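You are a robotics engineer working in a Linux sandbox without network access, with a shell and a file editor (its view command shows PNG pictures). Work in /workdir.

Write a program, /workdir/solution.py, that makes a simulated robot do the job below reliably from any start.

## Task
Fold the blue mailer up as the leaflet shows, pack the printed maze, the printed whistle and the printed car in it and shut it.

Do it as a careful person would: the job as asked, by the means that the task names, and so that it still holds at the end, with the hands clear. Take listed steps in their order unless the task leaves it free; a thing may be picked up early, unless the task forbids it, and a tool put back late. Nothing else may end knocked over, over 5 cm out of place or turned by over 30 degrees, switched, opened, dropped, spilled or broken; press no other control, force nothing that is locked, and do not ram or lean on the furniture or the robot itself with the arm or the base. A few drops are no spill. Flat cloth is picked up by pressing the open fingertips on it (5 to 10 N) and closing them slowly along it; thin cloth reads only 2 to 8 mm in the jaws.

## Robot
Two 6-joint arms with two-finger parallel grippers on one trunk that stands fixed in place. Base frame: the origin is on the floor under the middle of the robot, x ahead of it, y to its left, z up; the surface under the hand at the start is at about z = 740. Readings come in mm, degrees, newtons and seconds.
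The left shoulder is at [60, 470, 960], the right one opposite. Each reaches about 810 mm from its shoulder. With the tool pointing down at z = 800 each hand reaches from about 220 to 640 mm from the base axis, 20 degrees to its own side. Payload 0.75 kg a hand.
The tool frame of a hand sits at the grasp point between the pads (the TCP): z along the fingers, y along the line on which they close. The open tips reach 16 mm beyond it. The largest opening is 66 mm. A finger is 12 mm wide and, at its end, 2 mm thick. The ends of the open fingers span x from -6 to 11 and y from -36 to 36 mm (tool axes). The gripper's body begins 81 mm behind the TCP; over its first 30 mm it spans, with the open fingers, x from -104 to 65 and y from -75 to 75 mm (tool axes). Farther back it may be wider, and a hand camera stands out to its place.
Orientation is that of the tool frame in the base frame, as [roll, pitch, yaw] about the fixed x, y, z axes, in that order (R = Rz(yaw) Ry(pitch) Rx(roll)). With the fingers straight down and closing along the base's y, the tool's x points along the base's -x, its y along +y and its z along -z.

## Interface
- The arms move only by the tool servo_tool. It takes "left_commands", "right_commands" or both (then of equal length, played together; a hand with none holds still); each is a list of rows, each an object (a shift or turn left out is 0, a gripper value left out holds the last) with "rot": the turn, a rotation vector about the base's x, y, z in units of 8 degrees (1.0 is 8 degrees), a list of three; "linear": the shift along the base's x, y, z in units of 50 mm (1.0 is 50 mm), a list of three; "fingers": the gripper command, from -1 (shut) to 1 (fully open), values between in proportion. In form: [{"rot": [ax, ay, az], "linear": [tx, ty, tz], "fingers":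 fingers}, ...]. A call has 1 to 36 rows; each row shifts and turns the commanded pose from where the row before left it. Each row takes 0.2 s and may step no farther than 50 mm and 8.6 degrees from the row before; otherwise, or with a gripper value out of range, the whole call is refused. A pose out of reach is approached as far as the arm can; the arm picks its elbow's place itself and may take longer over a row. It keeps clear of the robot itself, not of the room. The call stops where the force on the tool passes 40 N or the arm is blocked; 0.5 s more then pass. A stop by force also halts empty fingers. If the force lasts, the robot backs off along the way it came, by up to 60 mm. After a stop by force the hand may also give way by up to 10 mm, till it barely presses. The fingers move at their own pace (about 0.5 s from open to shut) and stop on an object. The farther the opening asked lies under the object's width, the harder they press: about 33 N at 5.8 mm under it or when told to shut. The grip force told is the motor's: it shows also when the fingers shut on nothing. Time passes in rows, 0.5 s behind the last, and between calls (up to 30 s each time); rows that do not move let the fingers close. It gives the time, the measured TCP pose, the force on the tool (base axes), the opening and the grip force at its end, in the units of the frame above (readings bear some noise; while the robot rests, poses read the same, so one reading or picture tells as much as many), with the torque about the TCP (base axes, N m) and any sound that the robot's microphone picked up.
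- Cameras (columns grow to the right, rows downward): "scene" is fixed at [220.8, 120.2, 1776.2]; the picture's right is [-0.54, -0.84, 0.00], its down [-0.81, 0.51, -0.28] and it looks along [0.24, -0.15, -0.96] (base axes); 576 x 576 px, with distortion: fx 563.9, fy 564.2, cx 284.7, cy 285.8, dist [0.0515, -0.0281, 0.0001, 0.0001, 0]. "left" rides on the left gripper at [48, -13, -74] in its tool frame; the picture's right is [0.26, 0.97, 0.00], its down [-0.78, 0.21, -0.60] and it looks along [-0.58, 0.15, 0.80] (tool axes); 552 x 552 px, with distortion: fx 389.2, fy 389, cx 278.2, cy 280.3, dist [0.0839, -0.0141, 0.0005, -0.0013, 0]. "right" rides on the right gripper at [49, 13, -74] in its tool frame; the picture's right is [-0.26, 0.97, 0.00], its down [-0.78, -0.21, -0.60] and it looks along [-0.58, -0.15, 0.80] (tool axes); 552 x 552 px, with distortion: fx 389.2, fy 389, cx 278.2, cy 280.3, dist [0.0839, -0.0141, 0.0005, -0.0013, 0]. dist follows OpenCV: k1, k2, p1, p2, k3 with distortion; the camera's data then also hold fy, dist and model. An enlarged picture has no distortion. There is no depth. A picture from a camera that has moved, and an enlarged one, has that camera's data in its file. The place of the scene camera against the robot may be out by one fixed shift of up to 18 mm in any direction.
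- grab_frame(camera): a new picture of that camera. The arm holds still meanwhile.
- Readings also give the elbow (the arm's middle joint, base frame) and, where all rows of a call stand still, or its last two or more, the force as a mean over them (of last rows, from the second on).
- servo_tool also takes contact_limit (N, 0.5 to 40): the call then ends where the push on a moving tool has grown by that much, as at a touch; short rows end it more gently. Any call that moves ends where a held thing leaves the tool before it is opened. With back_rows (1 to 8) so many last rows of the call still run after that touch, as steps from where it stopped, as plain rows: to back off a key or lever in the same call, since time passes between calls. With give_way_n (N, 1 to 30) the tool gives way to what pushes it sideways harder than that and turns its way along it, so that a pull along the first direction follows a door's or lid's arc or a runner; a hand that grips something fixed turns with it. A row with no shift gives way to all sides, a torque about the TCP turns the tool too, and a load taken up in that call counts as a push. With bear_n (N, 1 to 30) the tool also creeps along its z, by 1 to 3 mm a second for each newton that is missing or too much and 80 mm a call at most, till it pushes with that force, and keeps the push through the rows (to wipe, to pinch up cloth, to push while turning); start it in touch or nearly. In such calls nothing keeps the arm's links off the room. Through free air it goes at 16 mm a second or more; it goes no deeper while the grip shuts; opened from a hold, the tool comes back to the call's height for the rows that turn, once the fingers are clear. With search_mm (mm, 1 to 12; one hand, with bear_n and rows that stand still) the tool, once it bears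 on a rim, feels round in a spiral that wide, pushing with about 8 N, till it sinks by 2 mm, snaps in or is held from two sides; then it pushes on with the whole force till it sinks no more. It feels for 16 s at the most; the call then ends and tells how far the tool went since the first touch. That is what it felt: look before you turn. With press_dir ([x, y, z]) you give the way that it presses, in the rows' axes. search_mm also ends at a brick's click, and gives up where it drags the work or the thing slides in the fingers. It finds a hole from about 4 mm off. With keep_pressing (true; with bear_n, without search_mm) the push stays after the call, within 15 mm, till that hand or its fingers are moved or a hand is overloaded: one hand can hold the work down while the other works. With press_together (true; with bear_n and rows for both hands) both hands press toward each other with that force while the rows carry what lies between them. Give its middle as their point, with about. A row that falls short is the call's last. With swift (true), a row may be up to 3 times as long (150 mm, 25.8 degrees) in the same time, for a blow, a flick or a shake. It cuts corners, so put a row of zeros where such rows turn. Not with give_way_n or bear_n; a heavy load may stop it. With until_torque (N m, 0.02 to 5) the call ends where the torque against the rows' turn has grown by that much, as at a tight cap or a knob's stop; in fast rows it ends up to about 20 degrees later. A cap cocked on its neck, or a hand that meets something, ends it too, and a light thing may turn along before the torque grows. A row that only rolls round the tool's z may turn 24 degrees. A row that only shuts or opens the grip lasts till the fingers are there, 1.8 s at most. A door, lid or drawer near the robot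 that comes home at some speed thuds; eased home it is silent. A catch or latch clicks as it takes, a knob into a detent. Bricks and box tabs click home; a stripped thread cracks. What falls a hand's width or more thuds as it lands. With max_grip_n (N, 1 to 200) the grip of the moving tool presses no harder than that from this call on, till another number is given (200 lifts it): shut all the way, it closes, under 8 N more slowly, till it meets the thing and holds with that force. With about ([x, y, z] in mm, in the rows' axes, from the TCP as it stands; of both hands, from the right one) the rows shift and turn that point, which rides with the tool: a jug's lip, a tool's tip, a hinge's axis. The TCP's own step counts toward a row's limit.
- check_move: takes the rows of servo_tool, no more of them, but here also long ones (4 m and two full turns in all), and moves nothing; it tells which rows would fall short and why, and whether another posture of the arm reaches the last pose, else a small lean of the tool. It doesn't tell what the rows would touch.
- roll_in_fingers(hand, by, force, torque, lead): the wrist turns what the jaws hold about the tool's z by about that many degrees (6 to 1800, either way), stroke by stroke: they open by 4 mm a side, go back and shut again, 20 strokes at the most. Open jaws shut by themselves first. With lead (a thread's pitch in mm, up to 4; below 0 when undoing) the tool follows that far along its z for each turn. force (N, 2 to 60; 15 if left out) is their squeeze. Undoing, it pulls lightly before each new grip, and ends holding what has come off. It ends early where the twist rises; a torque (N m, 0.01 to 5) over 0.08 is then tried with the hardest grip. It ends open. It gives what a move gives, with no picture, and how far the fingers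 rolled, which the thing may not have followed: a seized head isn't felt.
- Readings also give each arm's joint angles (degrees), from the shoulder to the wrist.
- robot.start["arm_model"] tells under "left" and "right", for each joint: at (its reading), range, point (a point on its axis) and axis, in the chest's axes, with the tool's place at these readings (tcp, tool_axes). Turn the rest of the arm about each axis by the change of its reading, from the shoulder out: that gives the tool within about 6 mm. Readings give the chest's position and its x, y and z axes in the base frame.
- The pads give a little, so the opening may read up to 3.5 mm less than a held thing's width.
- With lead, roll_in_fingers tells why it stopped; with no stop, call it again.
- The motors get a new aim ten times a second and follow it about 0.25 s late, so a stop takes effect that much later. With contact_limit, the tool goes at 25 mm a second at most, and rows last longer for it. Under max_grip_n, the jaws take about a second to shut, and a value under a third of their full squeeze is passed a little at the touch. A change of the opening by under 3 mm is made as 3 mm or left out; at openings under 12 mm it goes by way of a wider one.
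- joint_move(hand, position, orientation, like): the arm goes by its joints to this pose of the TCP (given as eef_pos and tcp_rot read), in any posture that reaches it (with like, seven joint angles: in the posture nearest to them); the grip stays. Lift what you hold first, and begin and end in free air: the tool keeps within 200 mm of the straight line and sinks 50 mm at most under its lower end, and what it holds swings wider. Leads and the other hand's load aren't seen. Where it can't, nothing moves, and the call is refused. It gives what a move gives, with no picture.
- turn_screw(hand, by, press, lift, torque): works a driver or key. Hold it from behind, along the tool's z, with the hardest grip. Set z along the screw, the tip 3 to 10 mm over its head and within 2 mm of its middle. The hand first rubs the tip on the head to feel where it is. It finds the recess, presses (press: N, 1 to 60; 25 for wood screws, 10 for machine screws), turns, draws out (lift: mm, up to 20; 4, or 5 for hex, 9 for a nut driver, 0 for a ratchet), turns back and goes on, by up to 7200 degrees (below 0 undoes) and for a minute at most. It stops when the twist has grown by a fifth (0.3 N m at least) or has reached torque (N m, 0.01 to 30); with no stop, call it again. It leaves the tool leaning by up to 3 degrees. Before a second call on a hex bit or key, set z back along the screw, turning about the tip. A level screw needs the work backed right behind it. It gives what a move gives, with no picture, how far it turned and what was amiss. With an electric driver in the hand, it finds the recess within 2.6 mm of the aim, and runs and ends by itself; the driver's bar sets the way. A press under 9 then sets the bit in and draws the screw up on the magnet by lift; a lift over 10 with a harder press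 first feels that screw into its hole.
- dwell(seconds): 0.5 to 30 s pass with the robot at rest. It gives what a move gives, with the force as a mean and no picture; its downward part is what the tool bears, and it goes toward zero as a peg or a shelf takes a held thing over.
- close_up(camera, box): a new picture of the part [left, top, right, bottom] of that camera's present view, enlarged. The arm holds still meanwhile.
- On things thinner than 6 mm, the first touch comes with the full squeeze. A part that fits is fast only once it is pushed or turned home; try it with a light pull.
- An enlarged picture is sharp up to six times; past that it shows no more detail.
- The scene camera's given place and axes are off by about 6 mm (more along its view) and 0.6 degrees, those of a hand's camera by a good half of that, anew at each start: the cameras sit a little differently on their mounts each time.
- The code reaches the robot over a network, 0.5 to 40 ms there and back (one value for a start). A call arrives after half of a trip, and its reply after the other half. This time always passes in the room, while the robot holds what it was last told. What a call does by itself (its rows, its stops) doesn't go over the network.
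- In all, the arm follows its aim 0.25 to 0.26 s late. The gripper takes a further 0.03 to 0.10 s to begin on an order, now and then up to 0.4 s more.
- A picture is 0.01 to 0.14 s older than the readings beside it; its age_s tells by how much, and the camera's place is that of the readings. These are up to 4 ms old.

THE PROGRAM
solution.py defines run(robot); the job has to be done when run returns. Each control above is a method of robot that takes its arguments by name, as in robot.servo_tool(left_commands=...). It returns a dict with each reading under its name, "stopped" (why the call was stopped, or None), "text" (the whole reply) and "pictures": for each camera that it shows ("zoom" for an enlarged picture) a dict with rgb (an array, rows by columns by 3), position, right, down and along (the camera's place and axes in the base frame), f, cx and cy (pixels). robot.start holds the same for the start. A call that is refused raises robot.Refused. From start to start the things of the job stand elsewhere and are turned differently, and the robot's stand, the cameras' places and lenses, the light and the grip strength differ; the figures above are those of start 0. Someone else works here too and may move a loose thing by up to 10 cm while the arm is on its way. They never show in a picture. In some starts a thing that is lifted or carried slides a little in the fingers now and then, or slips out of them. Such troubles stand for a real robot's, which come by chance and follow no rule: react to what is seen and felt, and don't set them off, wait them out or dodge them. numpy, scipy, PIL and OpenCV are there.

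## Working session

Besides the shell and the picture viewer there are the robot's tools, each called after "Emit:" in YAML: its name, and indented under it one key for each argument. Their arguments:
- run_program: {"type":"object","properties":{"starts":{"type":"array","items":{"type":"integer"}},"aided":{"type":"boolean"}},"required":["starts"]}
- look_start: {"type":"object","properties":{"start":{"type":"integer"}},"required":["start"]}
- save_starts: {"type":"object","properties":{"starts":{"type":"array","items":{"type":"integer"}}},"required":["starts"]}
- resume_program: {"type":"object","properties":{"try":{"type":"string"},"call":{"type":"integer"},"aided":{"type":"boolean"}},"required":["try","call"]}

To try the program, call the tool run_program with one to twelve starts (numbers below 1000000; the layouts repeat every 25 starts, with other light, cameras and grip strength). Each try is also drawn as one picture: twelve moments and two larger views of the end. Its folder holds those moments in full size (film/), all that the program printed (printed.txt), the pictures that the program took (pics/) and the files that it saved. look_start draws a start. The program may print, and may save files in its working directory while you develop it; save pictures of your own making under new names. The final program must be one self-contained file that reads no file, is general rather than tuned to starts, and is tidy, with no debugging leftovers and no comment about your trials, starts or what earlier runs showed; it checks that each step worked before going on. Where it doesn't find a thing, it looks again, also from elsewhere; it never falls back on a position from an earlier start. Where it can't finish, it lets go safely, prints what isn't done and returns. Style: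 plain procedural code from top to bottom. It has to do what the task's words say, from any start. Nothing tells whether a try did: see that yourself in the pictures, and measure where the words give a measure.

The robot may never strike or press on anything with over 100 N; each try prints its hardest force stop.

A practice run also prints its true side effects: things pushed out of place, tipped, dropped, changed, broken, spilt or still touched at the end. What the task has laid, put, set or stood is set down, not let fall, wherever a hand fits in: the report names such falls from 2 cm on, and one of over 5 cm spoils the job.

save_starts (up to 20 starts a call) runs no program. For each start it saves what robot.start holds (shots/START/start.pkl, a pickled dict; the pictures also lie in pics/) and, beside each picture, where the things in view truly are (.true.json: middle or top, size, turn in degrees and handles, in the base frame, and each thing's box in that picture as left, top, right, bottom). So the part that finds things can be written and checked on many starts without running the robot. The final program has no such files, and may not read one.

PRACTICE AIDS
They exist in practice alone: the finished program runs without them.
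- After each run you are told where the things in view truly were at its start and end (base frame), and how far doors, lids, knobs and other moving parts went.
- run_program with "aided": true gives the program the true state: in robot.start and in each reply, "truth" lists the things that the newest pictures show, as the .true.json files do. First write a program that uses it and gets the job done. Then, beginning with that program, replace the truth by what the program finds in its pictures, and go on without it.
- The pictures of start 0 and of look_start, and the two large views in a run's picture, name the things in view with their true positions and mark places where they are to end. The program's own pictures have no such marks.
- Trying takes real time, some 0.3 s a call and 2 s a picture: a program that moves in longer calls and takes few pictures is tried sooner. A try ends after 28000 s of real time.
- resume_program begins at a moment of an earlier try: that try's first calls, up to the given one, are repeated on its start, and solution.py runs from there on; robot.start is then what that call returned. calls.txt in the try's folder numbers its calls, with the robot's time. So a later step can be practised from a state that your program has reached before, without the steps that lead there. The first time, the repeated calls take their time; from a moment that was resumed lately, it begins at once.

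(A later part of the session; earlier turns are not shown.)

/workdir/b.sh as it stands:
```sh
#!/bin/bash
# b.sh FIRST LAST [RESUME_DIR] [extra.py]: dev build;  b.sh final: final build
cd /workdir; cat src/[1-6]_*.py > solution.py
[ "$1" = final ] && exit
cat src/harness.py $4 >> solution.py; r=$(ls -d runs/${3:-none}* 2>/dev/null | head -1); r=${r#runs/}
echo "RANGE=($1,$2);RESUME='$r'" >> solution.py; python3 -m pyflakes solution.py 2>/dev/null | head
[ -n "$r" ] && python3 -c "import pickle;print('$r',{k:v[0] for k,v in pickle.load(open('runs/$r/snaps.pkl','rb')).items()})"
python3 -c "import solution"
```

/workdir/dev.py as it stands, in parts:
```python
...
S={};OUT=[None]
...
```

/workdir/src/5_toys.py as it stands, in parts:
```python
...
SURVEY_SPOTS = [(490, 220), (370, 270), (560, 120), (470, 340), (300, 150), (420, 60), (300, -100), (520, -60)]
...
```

```bash
cd /workdir && cat src/5_toys.py src/6_main.py src/harness.py
```

```text
# ---------------------------------------------------------------- the toys

TOY_WIDTH = {'car': 26, 'whistle': 26, 'maze': 44}  # between the jaws
TOY_SLOT = {'car': (12, -52), 'whistle': (12, 52), 'maze': (12, 0)}  # (u, v) in the box, in the order of packing
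WAITING_SPOTS = [(455, 350), (535, 350), (375, 350), (530, 270)]  # on the table, clear of the folding
SURVEY_SPOTS = [(490, 220), (370, 270), (560, 120), (470, 340), (300, 150), (420, 60), (300, -100), (520, -60)]
PACKING_LEAN = 20


def toy_masks(view):
    """The pixels of each toy, by its colour against that of the wood."""
    red, green, blue = np.moveaxis(np.log(view.rgb + 6), 2, 0)
    wood = (view.tone < 0.1) & (view.rgb[..., 0] > 90)
    greenness, blueness = (channel - red - np.median(np.r_[(channel - red)[wood], [usual] * 500])
                           for channel, usual in ((green, -0.25), (blue, -0.7)))
    lit = view.rgb.max(2) > 30
    return {'car': lit & (greenness < -0.35), 'whistle': lit & (greenness > 0.42) & (green > blue + 0.2),
            'maze': lit & (blueness < -0.42) & (greenness > -0.1) & (greenness < 0.2)}


def toys_in(view):
    """Each toy in view: the point to grip it by, the bearing of its length, and its footprint."""
    grid = np.moveaxis(np.mgrid[150:720, -400:460, 0:1][..., 0], 0, -1) + (TABLE + 11) * Z
    pixels = project(view, grid).astype(np.float32)
    pixels[(grid - view.camera[:3, 3]) @ view.camera[:3, 2] < 40] = -9
    toys = {}
    for name, mask in toy_masks(view).items():
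        plan = cv2.remap(mask.astype(np.uint8), pixels[..., 0], pixels[..., 1], cv2.INTER_NEAREST)
        plan = cv2.morphologyEx(cv2.morphologyEx(plan, cv2.MORPH_CLOSE, np.ones((5, 5))), cv2.MORPH_OPEN, np.ones((4, 4)))
        outlines = [outline for outline in cv2.findContours(plan, cv2.RETR_EXTERNAL, cv2.CHAIN_APPROX_NONE)[0]
                    if 300 < cv2.contourArea(outline) < 4500]
        if not outlines:
            continue
        outline = max(outlines, key=cv2.contourArea)
        points = grid[outline[:, 0, 1], outline[:, 0, 0], :2].astype(np.float32)
        middle, size, heading = cv2.minAreaRect(points)
        heading += 90 * (size[1] > size[0])
        if name == 'whistle':
            depth = cv2.distanceTransform(cv2.drawContours(0 * plan, [outline], 0, 1, -1), cv2.DIST_L2, 5)
            middle = grid[depth > depth.max() - 1.5].mean(0)[:2]
            heading = bearing(points[norm(points - middle, axis=1) > 24].sum(0)
                              - middle * (norm(points - middle, axis=1) > 24).sum())
        toys[name] = SimpleNamespace(place=np.array(middle), heading=heading, outline=points[::3], size=sorted(size))
    return toys


def look_down(spot, distance):
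    """Note the toys that the left hand's camera sees from above a spot."""
    tree = obstacles('left')
    for higher in (0, 60, 120, 180):
        for out, near, yaw in ((0, 24, -10), (10, 24, 0), (0, 24, -35), (25, 10, 60), (10, 0, 180)):
            tips = view_pose('left', np.r_[spot, TABLE], (out, near, yaw), distance + higher)
            if reachable('left', tips, 5) and clearance('left', tips, OPEN, tree) > 20:
                fly('left', tips, OPEN)
                seen = toys_in(hand_view('left'))
                S.toys.update(seen)
                return seen
    return {}


def find_toy(name):
    """See a toy from right above: where it was last seen, or else wherever a search finds it."""
    for spot in [S.toys[name].place] * (name in S.toys) + SURVEY_SPOTS:
        distance = 240 if name in S.toys else 400
        for _ in range(4):
            toy = look_down(spot, distance).get(name)
            if toy is None:
                S.toys.pop(name, None)
                break
            if distance < 300 and norm(toy.place - spot) < 20:
                return toy
            spot, distance = toy.place, 240
    raise GiveUp(f'the {name} was not found')


def toy_grip(place, heading, lean, floor=0):
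    """The left hand on a toy, jaws across the heading, leaning back along it."""
    rotation = turn(heading * Z) @ tilt('left', 0, lean, 0)
    return back(pose(rotation, np.r_[place, TABLE + floor + 10]), -5 / cos(lean))


def grips(name, toy, leans, askew):
    """The ways to take a toy, as (heading, lean), that the arm reaches with room to spare; the roomiest first."""
    tree, found = obstacles('left'), []
    others = [other.outline for key, other in S.toys.items() if key != name]
    neighbours = cKDTree(np.concatenate(others + [np.zeros((1, 2))]))
    for heading in [toy.heading + a + b for a in range(0, 360, 90 if name == 'maze' else 180) for b in askew]:
        for lean in leans:
            tips = toy_grip(toy.place, heading, lean)
            fingers = apply(tips, np.outer([-1, 1], (TOY_WIDTH[name] / 2 + 11) * V))[:, :2]
            room = min(neighbours.query(fingers)[0].min() + 2, 16, clearance('left', tips, None, tree, toy.place[0]))
            if room > 6 and all(reachable('left', up(tips, height), 4) for height in (0, 50)):
                found.append((abs(lean) / 20 + abs(inverse('left', tips)[5] + 100) / 100 - room, heading, lean))
    return [(heading, lean) for _, heading, lean in sorted(found)]


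def take(name, tips):
    """Grip a toy and lift it just over the others."""
    fly('left', up(tips, 50), TOY_WIDTH[name] + 16, tips[0, 3])
    go('left', [up(tips, 12)], 12)
    go('left', [tips], 4)
    stay('left', jaws=0)
    stay('left')
    go('left', [up(tips, 32)], 8)
    check_grip(name)


def check_grip(name):
    if opening('left') < 10:
        raise Setback(f'the {name} is not in the fingers')


def set_down(name, tips):
    check_grip(name)
    go('left', [up(tips, 10)], 10)
    go('left', [up(tips, 0.5)], 3)
    S.toys[name].place = tips[:2, 3]
    stay('left', 3, jaws=min(opening('left') + 11, OPEN))


def is_waiting(name):
    """Whether a toy lies clear of the folding, in a way that it can be packed from."""
    toy = S.toys[name]
    return toy.place[1] > (250 if toy.place[0] > 470 else 315) and bool(grips(name, toy, [PACKING_LEAN], [0]))


def set_aside(name):
    """Move a toy to a free waiting spot, turned for packing."""
    toy = find_toy(name)
    if is_waiting(name):
        return
    spots = [spot for spot in WAITING_SPOTS
             if all(norm(other.place - spot) > 68 for key, other in S.toys.items() if key != name)]
    for heading, lean in grips(name, toy, (0, 20, -20, -35, -45), (0, 25, -25, 50, -50) if name == 'whistle' else [0]):
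        start = toy_grip(toy.place, heading, lean)
        turns = (25 - toy.heading + np.arange(-720, 721, 90 if name == 'maze' else 180))
        for spot, twist in ((spot, twist) for spot in spots for twist in sorted(turns, key=abs)[:2]):
            end = toy_grip(spot, heading + twist, lean)
            way = [toy_grip(toy.place + share * (spot - toy.place), heading + share * twist, lean)
                   for share in np.linspace(0, 1, 16)]
            if is_free([up(tips, 32) for tips in way] + [end], toy.place[0]):
                take(name, start)
                go('left', [up(tips, 32) for tips in way[1:]], 20)
                set_down(name, end)
                go('left', [up(end, 55)])
                find_toy(name)
                return
    raise Setback(f'no way to move the {name}')


def is_free(way, far=0):
    """Whether the left hand can follow a way without its wrist winding up or its body meeting anything."""
    tree, rolls = obstacles('left'), [inverse('left', tips)[5] for tips in way]
    return abs(np.diff(rolls)).max() < 90 and all(clearance('left', tips, None, tree, far) > 6 for tips in way)


def is_packed(name):
    if name not in S.toys:
        return False
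    outline = apply(inv(S.box), np.c_[S.toys[name].outline, np.full(len(S.toys[name].outline), TABLE)])
    return bool((abs(outline[:, :2]).max(0) < (60, 86)).all())


def pack(name):
    """Carry a toy low over the table to the tray, lift it over the left wall and set it on the floor."""
    let_go()
    toy = find_toy(name)
    if is_packed(name):
        return
    if not is_waiting(name):
        set_aside(name)
        return
    heading, lean = grips(name, toy, [PACKING_LEAN], [0])[0]
    u, v = TOY_SLOT[name]
    u -= 8 * cos(heading - toy.heading) * (name == 'whistle')
    ahead = bearing(S.box[:2, 0])
    slot = toy_grip(apply(S.box, [u, v, 0])[:2], ahead, lean, CARD + abs(v) / 15)
    slot[:3, :3] = turn(in_base('left', v * 0.27 * U)) @ slot[:3, :3]  # lean away from the near side wall
    over = up(toy_grip(apply(S.box, [0, 0.6 * v, 0])[:2], ahead, lean), HEIGHT + 26)
    beside = toy_grip(apply(S.box, [-10, 165, 0])[:2], ahead, lean)
    start = toy_grip(toy.place, heading, lean)
    take(name, start)
    play({'left': joint_way('left', S.goal['left'], [up(toy_grip((410, 290), ahead + 10, lean), 34)])})
    go('left', [up(beside, 32)], 25)
    check_grip(name)
    go('left', [up(beside, HEIGHT + 26), over], 25)
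    entry = back(slot, 65)
    go('left', [entry, back(slot, 10)], 12)
    set_down(name, slot)
    go('left', [entry, up(entry, 45)], 12)
    find_toy(name)


# ---------------------------------------------------------------- the job

FLAT_PLACE = flat_pose(298, -100, 0)  # the flat blank clears the leaflet here
WORK_PLACE = flat_pose(390, -100, 0)  # here the hands have room in front of the mailer
PACKING_PLACE = flat_pose(390, -15, 0)  # here the left hand reaches into it


def recover():
    """Bring both hands out of the work, empty, to where they rest."""
    for hand in sorted(SIDE, key=lambda hand: hand == S.holder):
        for leave in (lambda: release(hand), lambda: retreat(hand), lambda: park(hand), lambda: jump(hand, rest_pose(hand))):
            try:
                leave()
            except Setback:
                continue


def release(hand):
    if S.reading[hand + '_gripper_force'] > 5 and opening(hand) > 1:
        stay(hand, 3, jaws=min(opening(hand) + 20, OPEN), max_grip_n=200)


def work(what, done, action, hand=None, ranges=None, tries=4):
    """Repeat an action until the pictures show its result. hand looks at the mailer after each go."""
    for _ in range(tries):
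        if done():
            return
        for step in (action, lambda: hand and look(hand, ranges)):
            try:
                step()
            except Setback:
                recover()
    if not done():
        raise GiveUp(what)


def bent(name, least):
    return lambda: S.angles[name] >= least


def begin(robot):
    S.robot, S.reading = robot, robot.start
    S.offsets, S.slack, S.drift = ({hand: np.zeros(6) for hand in SIDE} for _ in range(3))
    S.mount = {hand: inv(read_pose(hand)) @ camera_pose(robot.start['pictures'][hand]) for hand in SIDE}
    S.command, S.goal, S.trail, S.toys, S.peaks, S.unsure = {}, {}, {}, {}, {}, set()
    S.angles = dict.fromkeys(NAMES[1:], 0.0)
    S.holder = S.hold = None
    S.clicks = 0
    for hand in SIDE:
        jump(hand, rest_pose(hand))


def clear_table():
    for name in TOY_WIDTH:
        work(f'the {name} could not be moved out of the way', lambda: name in S.toys and is_waiting(name),
             lambda: set_aside(name), tries=5)
    park('left')


def place_blank():
    look('right')
    work('the blank could not be slid into place', lambda: is_at(FLAT_PLACE),
         lambda: drag(FLAT_PLACE, [(90, 115), (0, 140), (180, 100), (0, 200), (90, 70)]), 'right', tries=5)


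def start_back_wall():
    def action():
        lift_lid() if S.angles['right wing'] > 10 else pry_wing()

    work('the back wall could not be raised', bent('back', 28), action, 'right',
         {'back': (0, 70), 'right wing': (-5, 45)}, tries=7)
    work('the mailer could not be slid into place', lambda: is_at(WORK_PLACE),
         lambda: drag(WORK_PLACE, [(-10, 140), (-10, 200)]), 'right')


def raise_back_wall():
    work('the back wall does not stand', bent('back', 84), fold_back, 'right', {'back': (30, 110)})


def raise_front_wall():
    def action():
        lift_front() if S.angles['front'] > 8 else pry_front()

    work('the front wall could not be raised', bent('front', 28), action, 'right', {'front': (0, 70)}, tries=7)
    work('the front wall does not stand', bent('front', 84), fold_front, 'right',
         {'front': (20, 110), 'right front ear': (-35, 15), 'left front ear': (-35, 15)})


def fold_ears(hand):
    for end in ('back', 'front'):
        name = f'{hand} {end} ear'
        work(f'the {name} is not folded in', bent(name, 72), lambda: fold_ear(hand, end), hand,
             {end: (65, 100), name: (-30, 120)})


def side_ranges(hand):
    return {hand + ' outer': (0, 100), hand + ' top': (0, 100), hand + ' inner': (0, 110)}


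def side_bend(hand):
    return sum(S.angles[name] for name in side_ranges(hand))


def fold_side(hand):
    def start():
        lift_side(hand) if side_bend(hand) > 9 else pry_side(hand)

    if hand == 'left':
        for end in ('back', 'front'):
            work(f'the {end} wall leans out', bent(end, 84), lambda: straighten(end), hand, {end: (65, 100)})
    else:
        work('the right wing is in the way', lambda: S.angles['right wing'] < 4, lambda: flatten_wing(hand), hand,
             {'right wing': (-25, 30)})
    work(f'the {hand} side could not be raised', bent(hand + ' outer', 30), start, hand, side_ranges(hand), tries=7)
    clicks = S.clicks
    work(f'the {hand} side is not rolled in', lambda: side_bend(hand) > 250, lambda: roll_side(hand), hand,
         side_ranges(hand), tries=1)
    spots = iter((-10, -30, 10))
    work(f'the tabs of the {hand} side did not click', lambda: S.clicks > clicks,
         lambda: latch_side(hand, next(spots)), tries=3)


def pack_toys():
    work('the tray could not be slid into place', lambda: is_at(PACKING_PLACE, 10, 4), lambda: pull(PACKING_PLACE), 'left')
    for name in TOY_SLOT:
        work(f'the {name} is not packed', lambda: is_packed(name), lambda: pack(name), tries=6)
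    look('left')


def fold_lid_flaps():
    work('the tuck flap is not folded', bent('tuck', 52), fold_tuck, 'right', {'tuck': (0, 100)})
    for hand in ('right', 'left'):
        work(f'the {hand} wing is not folded', bent(hand + ' wing', 88), lambda: fold_wing(hand), hand,
             {hand + ' wing': (-10, 120)})


def shut_lid():
    work('the lid is not shut', bent('lid', 86), close_lid, 'right', {'lid': (0, 96), 'tuck': (50, 120)}, tries=1)
    let_go()
    park('right')


STEPS = [calibrate, clear_table, place_blank, start_back_wall, raise_back_wall, raise_front_wall,
         lambda: fold_ears('right'), lambda: fold_ears('left'), lambda: fold_side('left'), lambda: fold_side('right'),
         pack_toys, fold_lid_flaps, shut_lid]


def run(robot):
    begin(robot)
    try:
        for step in STEPS:
            step()
        print('The mailer is folded, packed and shut.')
    except (GiveUp, Setback) as reason:
        recover()
        print('Not done:', reason)


# ======== dev harness
import sys,pickle,copy,time,traceback;sys.path.insert(0,'/workdir')
import dev as _d
np.set_printoptions(precision=1,suppress=True,linewidth=220)
H=SimpleNamespace(n=0,out=None,log=[],snaps={},views=[],shown={},t0=time.time(),near={})
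_d.S.update(truth={},n=0)
def say(*a):
    if H.out is None: H.out=open('out.txt','w')
    print(*a,file=H.out,flush=True)
def _short(n):
    p=n.split()
    if p[0] not in SIDE: return n
    return {'front ear':'earF','back ear':'earB'}.get(' '.join(p[1:]),p[1])+p[0][0].upper()
def _truth():
    if 'blue mailer' not in _d.S['truth']: return None,{}
    A=_d.ang();return _d.box(),{n:A.get(_short(n),0) for n in NAMES[1:]}
_call=call
def call(control,**k):
    o=_call(control,**k);H.n+=1;_d.S['n']=H.n;_d.note(o);B,A=_truth()
    if o.get('heard'): say('   ',H.n,'heard',o['heard'])
    if o.get('stopped'): say('   ',H.n,'STOP',o['stopped'],[f.name for f in traceback.extract_stack() if f.name not in('call','play','go')][-2:])
    hs=[h for h in SIDE if h+'_commands' in k]
    H.log.append(dict(n=H.n,name=control,by=[f.name for f in traceback.extract_stack()[:-1] if f.name not in('call','play','go','stay','<lambda>','wrapped','dwell')][-1],hands=hs,rows=len(k[hs[0]+'_commands']) if hs else 0,B=B,A=A,
        read={a:b for a,b in S.reading.items() if a not in('pictures','truth','arm_model')},goal=dict(S.goal),true={h:true_pose(h) for h in SIDE},box=getattr(S,'box',None),
        toys={a[8:]:(t['centre'],t.get('yaw'),t.get('tilt')) for a,t in _d.S['truth'].items() if a.startswith('printed')},age={a[12:]:H.n-t['n'] for a,t in _d.S['truth'].items()}))
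    return o
_play=play
def play(ways,jaws=None,pushes=None,**k):
    by=[f.name for f in traceback.extract_stack() if f.name not in('play','go','stay')][-1]
    if by!='fly' and hasattr(S,'box'):
        from coll import clear
        F={_short(n):T for n,T in zip(NAMES,panel_frames(S.box,_truth()[1] or S.angles))};bad={}
        for h,w in ways.items():
            for m in range(len(w)-1,-1,-3):
                g=OTHER[h];T=ways[g][min(m,len(ways[g])-1)] if g in ways else S.goal[g]
                if not reachable(h,w[m]): say('    UNREACHABLE',by,h,w[m][:3,3],inverse(h,w[m]));break
                for a,b in clear(h,inverse(h,w[m]),opening(h),inverse(g,T),opening(g),F).items():
                    if b<(8 if 'other' in a or 'trunk' in a else 4): bad[h[0]+'.'+a]=min(b,bad.get(h[0]+'.'+a,99))
        if bad: say('    close',H.n+1,by,' '.join('%s=%.0f'%kv for kv in bad.items()))
    return _play(ways,jaws,pushes,**k)
_track=track
def track(views,ranges):
    before=(S.box,dict(S.angles));t=time.time();ok=_track(views,ranges);B,A=_truth();q=fit_quality(views,S.box,S.angles);txt=''
    H.views.append(dict(n=H.n,before=before,ranges=ranges,cams=[v.camera for v in views],B=B,A=A,after=(S.box,dict(S.angles))))
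    for n in NAMES[1:]:
        a=S.angles[n];b=A.get(n,a)
        if abs(b-H.shown.get(n,0))>1.5 or abs(a-b)>3.5: txt+=' %s=%.0f'%(_short(n),a)+('(%.0f)'%b if abs(a-b)>1.5 else '');H.shown[n]=b
    e=' e%.0f,%.0f,%.1f'%(*(inv(B)@S.box)[:2,3],bearing((inv(B)@S.box)[:2,0])) if B is not None else ''
    say('  ',H.n,'see' if ok else 'LOST','%.2f'%q[0],'%.0f,%.0f,%.1f'%(*S.box[:2,3],bearing(S.box[:2,0]))+e+txt);return ok
def _wrap(name,after=None):
    f=globals()[name]
    def wrapped(*a,**k):
        n=H.n
        if after is None: say(n,name,*[x for x in a if isinstance(x,(str,int))])
        try: r=f(*a,**k)
        except Setback as e: say('    SETBACK',H.n,name,e);raise
        if after: after(r,*a)
        return r
    globals()[name]=wrapped
for _n in 'drag pull pry_wing lift_lid fold_back pry_front lift_front fold_front fold_ear straighten flatten_wing pry_side lift_side roll_side latch_side fold_tuck fold_wing close_lid set_aside pack recover'.split(): _wrap(_n)
_wrap('look',lambda *a:0)
_wrap('solve_calibration',lambda r,s:say('  cal misfit %.2f'%r,[len(v) for v in s.values()],*[S.offsets[h] for h in SIDE]))
def _toy(r,name):
    t=_d.S['truth'].get('printed '+name);say('  ',H.n,name,r.place.round(),'%.0f'%r.heading,np.round(r.size),*([t['centre'],t['yaw'],t.get('tilt')] if t else []))
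_wrap('find_toy',_toy)
def run(robot):
    first,last=RANGE
    if RESUME:
        n,st,tr=pickle.load(open('/workdir/runs/%s/snaps.pkl'%RESUME,'rb'))[first];vars(S).update(st);S.robot=robot;H.n=n;_d.S.update(truth=tr,n=n);H.shown=dict(S.angles)
    else: _d.note(robot.start);begin(robot)
    try:
        for i in range(first,last+1):
            H.snaps[i]=(H.n,copy.deepcopy({k:({a:b for a,b in v.items() if a not in('pictures','truth')} if k=='reading' else v) for k,v in vars(S).items() if k!='robot'}),copy.deepcopy(_d.S['truth']))
            say('== step',i,'call',H.n,'t %.0f real %.0f'%(S.reading['clock'],time.time()-H.t0))
            if i<min(last,len(STEPS)): STEPS[i]()
        print('ok')
    except (GiveUp,Setback) as e: say('GIVEUP',e);print('Not done:',e)
    except Exception: say(traceback.format_exc()[-900:]);print('crash')
    finally:
        pickle.dump(H.snaps,open('snaps.pkl','wb'));pickle.dump(H.log,open('log.pkl','wb'));pickle.dump(H.views,open('views.pkl','wb'))
```

```bash
cd /workdir && python3 - <<'E'
import re
p='src/5_toys.py';s=open(p).read()
s=s.replace("""    for spot in [S.toys[name].place] * (name in S.toys) + SURVEY_SPOTS:
""","""    for spot in ([S.toys[name].place] if name in S.toys else []) + SURVEY_SPOTS:
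""")
open(p,'w').write(s)
E
./b.sh 1 3 063; cat runs/063*/out.txt; cat dev.py | head -60
```

```text
063_start3 {0: 2, 1: 31}
== step 0 call 2 t 3 real 1
  cal misfit 0.36 [6, 6] [ 0.6  0.3 -0.2 -2.5  1.3  1. ] [ 0.7  0.6 -0.7 -2.   1.1 -0.6]
== step 1 call 31 t 70 real 31
31 set_aside car
, line 1566, in clear_table
    work(f'the {name} could not be moved out of the way', lambda: name in S.toys and is_waiting(name),
    ~~~~^^^^^^^^^^^^^^^^^^^^^^^^^^^^^^^^^^^^^^^^^^^^^^^^^^^^^^^^^^^^^^^^^^^^^^^^^^^^^^^^^^^^^^^^^^^^^^
         lambda: set_aside(name), tries=5)
         ^^^^^^^^^^^^^^^^^^^^^^^^^^^^^^^^^
  File "solution.py", line 1541, in work
    step()
    ~~~~^^
  File "solution.py", line 1567, in <lambda>
    lambda: set_aside(name), tries=5)
            ~~~~~~~~~^^^^^^
  File "solution.py", line 1724, in wrapped
    try: r=f(*a,**k)
           ~^^^^^^^^
  File "solution.py", line 1447, in set_aside
    toy = find_toy(name)
  File "solution.py", line 1724, in wrapped
    try: r=f(*a,**k)
           ~^^^^^^^^
  File "solution.py", line 1381, in find_toy
    for spot in [S.toys[name].place] * (name in S.toys) + SURVEY_SPOTS:
                 ~~~~~~^^^^^^
KeyError: 'car'

import sys,pickle,json,os
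import numpy as np
from arm import *
from coll import clear
np.set_printoptions(precision=1,suppress=True,linewidth=220)
S={};OUT=[None]
class Abort(Exception): pass
def say(*a):
    if OUT[0] is None: OUT[0]=open('out.txt','w')
    print(*a,file=OUT[0],flush=True)
def read_pose(h):
    o=S['o'];return hom(Rot.from_euler('xyz',o[h+'_tcp_rot'],degrees=True).as_matrix(),o[h+'_eef_pos'])
def joints(h): return ik(h,read_pose(h),np.array(S['o'][h+'_joint angles'])[[0,1,3,4,5,6]])
TIPT=hom(np.eye(3),[0,0,TIP])
def tip(h): return fk(h,joints(h)+S['cal'][h][:6])@TIPT
def begin(robot,start=None,resume=None):
    if resume:
        d,n=resume;L=pickle.load(open(f'/workdir/runs/{d}/log.pkl','rb'));S.update([l for l in L if l['n']==n][0]['state'])
        S.update(robot=robot,log=[],n=n);return
    S.update(robot=robot,o=robot.start,log=[],n=0,scene={k:v for k,v in robot.start['pictures']['scene'].items() if k!='rgb'},truth={})
    S['cal']=pickle.load(open(f'/workdir/cal_{start}.pkl','rb'));S['cmd']={h:read_pose(h) for h in SIDE};S['goal']={h:tip(h) for h in SIDE};note(robot.start)
    for k in ('dir','q','push','bias'): S[k]={h:np.zeros(6) for h in SIDE}
def note(o):
    for t in o.get('truth',[]): S['truth'][t['name']]=dict(t,n=S['n'])
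def snap():
    import copy
    return copy.deepcopy({k:({a:b for a,b in v.items() if a not in('pictures','truth')} if k=='o' else v) for k,v in S.items() if k not in('robot','log')})
def call(name,after=None,**k):
    o=getattr(S['robot'],name)(**k);S['n']+=1;note(o)
    if 'left_eef_pos' in o: S['o']=o
    if after: after(o)
    S['log'].append(dict(n=S['n'],name=name,k=k,read={a:b for a,b in S['o'].items() if a not in('pictures','truth')},state=snap()))
    return o
def save(): pickle.dump(S['log'],open('log.pkl','wb'))
CEN={'front':(-91.5,0),'back':(91.5,0),'lid':(181.4,0),'tuck':(267.6,0),'floor':(0,0)}
for n,s in (('L',1),('R',-1)):
    for a,c in (('outer',(0,126)),('top',(0,161.8)),('inner',(0,197)),('earF',(-90.2,116.2)),('earB',(90.2,116.2)),('wing',(182,106.3))): CEN[a+n]=(c[0],c[1]*s)
def box():
    T=S['truth'];t=T['blue mailer'];F=panel_frames(np.eye(4),ang())
    N=[(a,b) for a,b in [(' '+a,b) for a,b in SHORT.items()]+[('','floor')] if 'blue mailer'+a in T and T['blue mailer'+a]['n']==t['n'] and b not in('lid','tuck','wingL','wingR')]
    P=np.array([app(F[b],[*CEN[b],0])[:2] for a,b in N]);Q=np.array([T['blue mailer'+a]['centre'][:2] for a,b in N])
    p,q=P-P.mean(0),Q-Q.mean(0);a=np.arctan2((p[:,0]*q[:,1]-p[:,1]*q[:,0]).sum(),(p*q).sum())
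    if len(N)<5: return box_frame(*t['centre'][:2],t['yaw']+90,740)
    return box_frame(*(Q.mean(0)-rz(np.degrees(a))[:2,:2]@P.mean(0)),np.degrees(a),740)
SHORT={'front wall':'front','back wall':'back','lid':'lid','tuck flap':'tuck'}
for n,s in (('left','L'),('right','R')):
    for a,b in (('outer wall','outer'),('wall top','top'),('inner wall','inner'),('front ear','earF'),('back ear','earB'),('lid wing','wing')): SHORT[n+' '+a]=b+s
def angles(fresh=False): return {b:int(S['truth']['blue mailer '+a]['now']) for a,b in SHORT.items() if 'blue mailer '+a in S['truth'] and (not fresh or S['truth']['blue mailer '+a]['n']==S['n'])}
def blend(A,B,t): return hom(rotv(Rot.from_matrix(B[:3,:3]@A[:3,:3].T).as_rotvec()*t)@A[:3,:3],A[:3,3]+t*(B[:3,3]-A[:3,3]))
def gap(A,B): return np.linalg.norm(A[:3,3]-B[:3,3]),np.degrees(Rot.from_matrix(B[:3,:3]@A[:3,:3].T).magnitude())
def dense(A,way,step,turn=6):
    out=[]
    for B in way:
        d,a=gap(A,B);n=max(1,int(np.ceil(max(d/step,a/turn)-1e-6)));out+=[blend(A,B,(i+1)/n) for i in range(n)];A=B
    return out
def sync(h,T):
    q=ik(h,T@np.linalg.inv(TIPT),joints(h))-S['cal'][h][:6];N=fk(h,q)
    def after(o):
        S['cmd'][h]=N;S['goal'][h]=tip(h);S['dir'][h]=np.zeros(6);S['q'][h]=joints(h)+S['cal'][h][:6];S['push'][h]=np.zeros(3)
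    return call('joint_move',after,hand=h,position=N[:3,3].tolist(),orientation=Rot.from_matrix(N[:3,:3]).as_euler('xyz',degrees=True).tolist(),like=np.insert(q,2,0).tolist())
```

Emit:
resume_program:
  try: "063_start3"
  call: 31
  aided: true

```text
start 3: the program ran to its end; ended at 182 s after 67 calls; force stops 0; side effects: none; picture: runs/064_start3/film.png
truly, at the start (base frame, mm): blue mailer middle [325.0, -43.0, 741.0], turned -85.0 degrees; printed maze middle [397.0, 268.0, 748.0], turned -177.0 degrees; blue mailer inside top [329.0, -43.0, 743.0], turned -85.0 degrees; printed whistle middle [603.0, 107.0, 748.0], turned -79.0 degrees; printed car middle [510.0, 215.0, 749.0], turned -163.0 degrees; blue mailer back wall middle [417.0, -36.0, 741.0], turned to -0.0 degrees (shut 90.0, open 0.0); blue mailer right outer wall middle [336.0, -169.0, 741.0], turned to -0.0 degrees (shut 90.0, open 0.0); blue mailer front wall middle [234.0, -51.0, 741.0], turned to 0.0 degrees (shut 90.0, open 0.0); blue mailer right back ear middle [425.0, -152.0, 741.0], turned to 0.0 degrees (shut 90.0, open 0.0); blue mailer left outer wall middle [315.0, 82.0, 741.0], turned to -0.0 degrees (shut 90.0, open 0.0); blue mailer right wall top middle [339.0, -205.0, 741.0], turned to 0.0 degrees (shut 90.0, open 0.0); blue mailer left back ear middle [406.0, 80.0, 741.0], turned to 0.0 degrees (shut 90.0, open 0.0); blue mailer right front ear middle [245.0, -167.0, 741.0], turned to -0.0 degrees (shut 90.0, open 0.0); blue mailer lid middle [506.0, -29.0, 741.0], turned to -0.0 degrees (shut 90.0, open 0.0); blue mailer left front ear middle [226.0, 65.0, 741.0], turned to -0.0 degrees (shut 90.0, open 0.0); blue mailer right lid wing middle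 [515.0, -134.0, 741.0], turned to 0.0 degrees (shut 90.0, open 0.0)
truly, at the end (base frame, mm): blue mailer middle [303.0, -101.0, 742.0], turned -89.0 degrees; printed maze middle [376.0, 349.0, 748.0], turned -155.0 degrees; blue mailer inside top [307.0, -101.0, 743.0], turned -89.0 degrees; printed whistle middle [550.0, 352.0, 748.0], turned 13.0 degrees; printed car middle [457.0, 349.0, 749.0], turned -155.0 degrees; transfer tape middle [285.0, 230.0, 750.0], turned -99.0 degrees; blue mailer right inner wall middle [306.0, -298.0, 742.0], turned to -0.0 degrees (shut 90.0, open 0.0); blue mailer right wall top middle [305.0, -263.0, 742.0], turned to 0.0 degrees (shut 90.0, open 0.0); blue mailer right outer wall middle [305.0, -227.0, 742.0], turned to 0.0 degrees (shut 90.0, open 0.0); blue mailer right back ear middle [395.0, -215.0, 742.0], turned to 0.0 degrees (shut 90.0, open 0.0); blue mailer right front ear middle [214.0, -219.0, 742.0], turned to 0.0 degrees (shut 90.0, open 0.0); blue mailer right lid wing middle [486.0, -204.0, 742.0], turned to 0.0 degrees (shut 90.0, open 0.0); blue mailer back wall middle [394.0, -99.0, 741.0], turned to 0.0 degrees (shut 90.0, open 0.0); blue mailer left inner wall middle [299.0, 96.0, 742.0], turned to -0.0 degrees (shut 90.0, open 0.0); blue mailer front wall middle [211.0, -103.0, 742.0], turned to -0.0 degrees (shut 90.0, open 0.0); blue mailer lid middle [484.0, -98.0, 742.0], turned to 0.0 degrees (shut 90.0, open 0.0)
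truly, parts that move: blue mailer back wall turns from 90 (shut) to 0 (open) degrees: -0 at the start, -0 to -0 on the way, 0 at the end; blue mailer right outer wall turns from 90 (shut) to 0 (open) degrees: -0 at the start, -0 to -0 on the way, 0 at the end; blue mailer front wall turns from 90 (shut) to 0 (open) degrees: 0 at the start, 0 to 0 on the way, -0 at the end; blue mailer right back ear turns from 90 (shut) to 0 (open) degrees: 0 at the start, 0 to 0 on the way, 0 at the end; blue mailer left outer wall turns from 90 (shut) to 0 (open) degrees: -0 at the start, -0 to -0 on the way, 0 at the end; blue mailer right wall top turns from 90 (shut) to 0 (open) degrees: 0 at the start, 0 to 0 on the way, 0 at the end; blue mailer left back ear turns from 90 (shut) to 0 (open) degrees: 0 at the start, 0 to 0 on the way, 0 at the end; blue mailer right front ear turns from 90 (shut) to 0 (open) degrees: -0 at the start, -0 to -0 on the way, 0 at the end
ok
```

```bash
cd /workdir && cat $(ls -d runs/*|tail -1)/out.txt
```

```text
== step 1 call 31 t 70 real 17
31 set_aside car
   35 car [507. 218.] 16 [24. 52.] [510.0, 215.0, 749.0] -163.0 0
   48 car [454. 352.] 24 [24. 52.] [457.0, 349.0, 749.0] -155.0 0
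48 set_aside whistle
   50 whistle [597. 120.] -62 [25. 51.] [603.0, 107.0, 748.0] -79.0 0
   63 whistle [535. 351.] 30 [25. 52.] [550.0, 352.0, 748.0] 13.0 0
63 set_aside maze
   65 maze [395. 271.] 93 [45. 46.] [397.0, 268.0, 748.0] -177.0 0
   78 maze [374. 351.] 114 [45. 45.] [376.0, 349.0, 748.0] -155.0 0
== step 2 call 79 t 146 real 44
   83 see 0.95 323,-44,5.1 e-3,0,0.4
83 drag
   98 see 0.95 300,-101,1.5 e-3,-0,0.4
== step 3 call 98 t 182 real 59
```

```bash
cd /workdir && ./b.sh 3 6 064
```

```text
064_start3 {1: 31, 2: 79, 3: 98}
```

View /workdir/runs/064_start3/film.png

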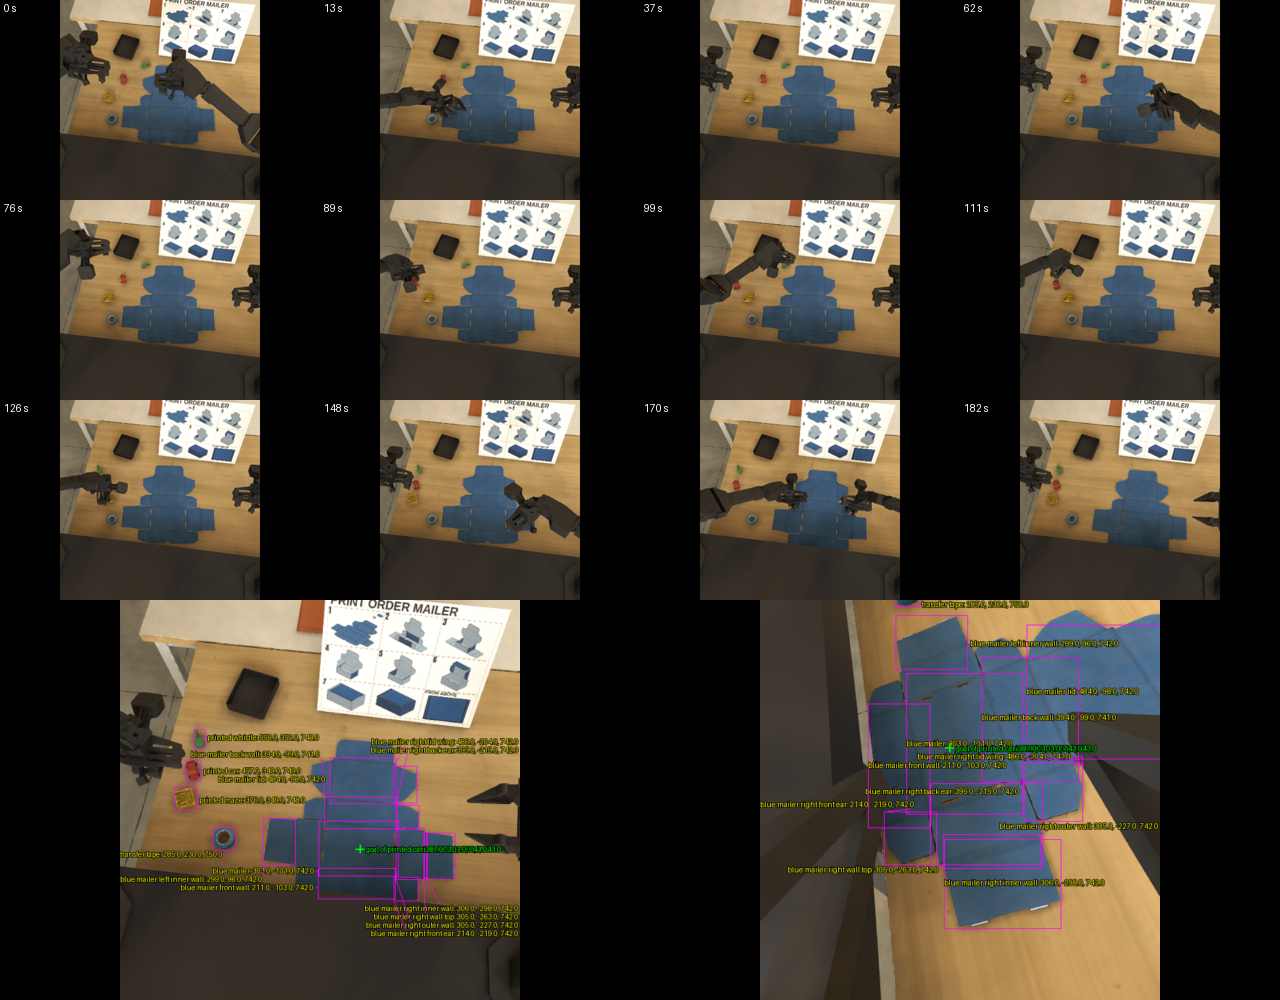

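Emit:
resume_program:
  try: "064_start3"
  call: 98
  aided: true

```text
start 3: the program ran to its end; ended at 470 s after 129 calls; force stops 0; side effects: none; picture: runs/065_start3/film.png
truly, at the start (base frame, mm): blue mailer middle [325.0, -43.0, 741.0], turned -85.0 degrees; printed maze middle [397.0, 268.0, 748.0], turned -177.0 degrees; blue mailer inside top [329.0, -43.0, 743.0], turned -85.0 degrees; printed whistle middle [603.0, 107.0, 748.0], turned -79.0 degrees; printed car middle [510.0, 215.0, 749.0], turned -163.0 degrees; blue mailer back wall middle [417.0, -36.0, 741.0], turned to -0.0 degrees (shut 90.0, open 0.0); blue mailer right outer wall middle [336.0, -169.0, 741.0], turned to -0.0 degrees (shut 90.0, open 0.0); blue mailer front wall middle [234.0, -51.0, 741.0], turned to 0.0 degrees (shut 90.0, open 0.0); blue mailer right back ear middle [425.0, -152.0, 741.0], turned to 0.0 degrees (shut 90.0, open 0.0); blue mailer left outer wall middle [315.0, 82.0, 741.0], turned to -0.0 degrees (shut 90.0, open 0.0); blue mailer right wall top middle [339.0, -205.0, 741.0], turned to 0.0 degrees (shut 90.0, open 0.0); blue mailer left back ear middle [406.0, 80.0, 741.0], turned to 0.0 degrees (shut 90.0, open 0.0); blue mailer right front ear middle [245.0, -167.0, 741.0], turned to -0.0 degrees (shut 90.0, open 0.0); blue mailer lid middle [506.0, -29.0, 741.0], turned to -0.0 degrees (shut 90.0, open 0.0); blue mailer left front ear middle [226.0, 65.0, 741.0], turned to -0.0 degrees (shut 90.0, open 0.0); blue mailer right lid wing middle [515.0, -134.0, 741.0], turned to 0.0 degrees (shut 90.0, open 0.0)
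truly, at the end (base frame, mm): blue mailer middle [308.0, -88.0, 742.0], turned -82.0 degrees; printed maze middle [376.0, 349.0, 748.0], turned -155.0 degrees; blue mailer inside top [312.0, -88.0, 743.0], turned -82.0 degrees; printed whistle middle [550.0, 352.0, 748.0], turned 13.0 degrees; printed car middle [457.0, 349.0, 749.0], turned -155.0 degrees; blue mailer right inner wall middle [336.0, -283.0, 742.0], turned to -0.0 degrees (shut 90.0, open 0.0); transfer tape middle [285.0, 230.0, 750.0], turned -99.0 degrees; blue mailer right wall top middle [331.0, -248.0, 742.0], turned to -0.0 degrees (shut 90.0, open 0.0); blue mailer right outer wall middle [326.0, -213.0, 742.0], turned to 0.1 degrees (shut 90.0, open 0.0); blue mailer right back ear middle [414.0, -190.0, 742.0], turned to 0.3 degrees (shut 90.0, open 0.0); blue mailer right front ear middle [235.0, -216.0, 742.0], turned to -0.0 degrees (shut 90.0, open 0.0); blue mailer right lid wing middle [503.0, -167.0, 746.0], turned to 10.3 degrees (shut 90.0, open 0.0); blue mailer left inner wall middle [279.0, 107.0, 742.0], turned to -0.0 degrees (shut 90.0, open 0.0); blue mailer back wall middle [398.0, -75.0, 742.0], turned to 0.0 degrees (shut 90.0, open 0.0); blue mailer front wall middle [217.0, -101.0, 742.0], turned to 0.2 degrees (shut 90.0, open 0.0); blue mailer left wall top middle [284.0, 72.0, 742.0], turned to -0.0 degrees (shut 90.0, open 0.0)
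truly, parts that move: blue mailer back wall turns from 90 (shut) to 0 (open) degrees: -0 at the start, -0 to -0 on the way, 0 at the end; blue mailer right outer wall turns from 90 (shut) to 0 (open) degrees: -0 at the start, -0 to 0.3 on the way, 0.1 at the end; blue mailer front wall turns from 90 (shut) to 0 (open) degrees: 0 at the start, 0 to 0.2 on the way, 0.2 at the end; blue mailer right back ear turns from 90 (shut) to 0 (open) degrees: 0 at the start, 0 to 0.3 on the way, 0.3 at the end; blue mailer left outer wall turns from 90 (shut) to 0 (open) degrees: -0 at the start, -0 to 0.1 on the way, 0 at the end; blue mailer right wall top turns from 90 (shut) to 0 (open) degrees: 0 at the start, 0 to 0 on the way, -0 at the end; blue mailer left back ear turns from 90 (shut) to 0 (open) degrees: 0 at the start, 0 to 0.2 on the way, 0.1 at the end; blue mailer right front ear turns from 90 (shut) to 0 (open) degrees: -0 at the start, -0 to -0 on the way, -0 at the end
Not done: the back wall could not be raised
```

```bash
cd /workdir && cat $(ls -d runs/*|tail -1)/out.txt
```

```text
== step 3 call 98 t 182 real 34
98 pry_wing
   108 see 0.93 299,-100,1.7 e-3,-1,0.6
   121 see 0.95 298,-99,1.4 e-3,-0,0.5 wingR=18(11)
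121 lift_lid
   132 see 0.94 298,-99,1.4 e-3,-0,0.5 wingR=17(11)
   142 see 0.94 307,-91,8.8 e-2,1,0.4 wingR=40(10)
142 lift_lid
    SETBACK 142 lift_lid no free way
142 recover
   151 see 0.95 307,-91,8.8 e-3,0,0.4 wingR=37(10)
151 lift_lid
   161 see 0.94 306,-91,8.8 e-2,0,0.4 wingR=37(10)
    SETBACK 161 lift_lid no free way
161 recover
   170 see 0.94 306,-90,8.8 e-3,0,0.5 wingR=37(10)
170 lift_lid
   180 see 0.95 306,-90,8.9 e-3,1,0.5 wingR=37(10)
    SETBACK 180 lift_lid no free way
180 recover
   189 see 0.95 305,-89,8.8 e-3,1,0.5 wingR=32(10)
189 lift_lid
   199 see 0.93 305,-89,8.8 e-3,0,0.5 wingR=32(10)
    SETBACK 199 lift_lid no free way
199 recover
   208 see 0.95 305,-89,8.8 e-3,0,0.5 wingR=38(10)
208 lift_lid
   218 see 0.94 305,-88,8.8 e-2,0,0.4 wingR=38(10)
    SETBACK 218 lift_lid no free way
218 recover
   227 see 0.95 305,-88,8.8 e-3,0,0.5 wingR=37(10)
GIVEUP the back wall could not be raised
```

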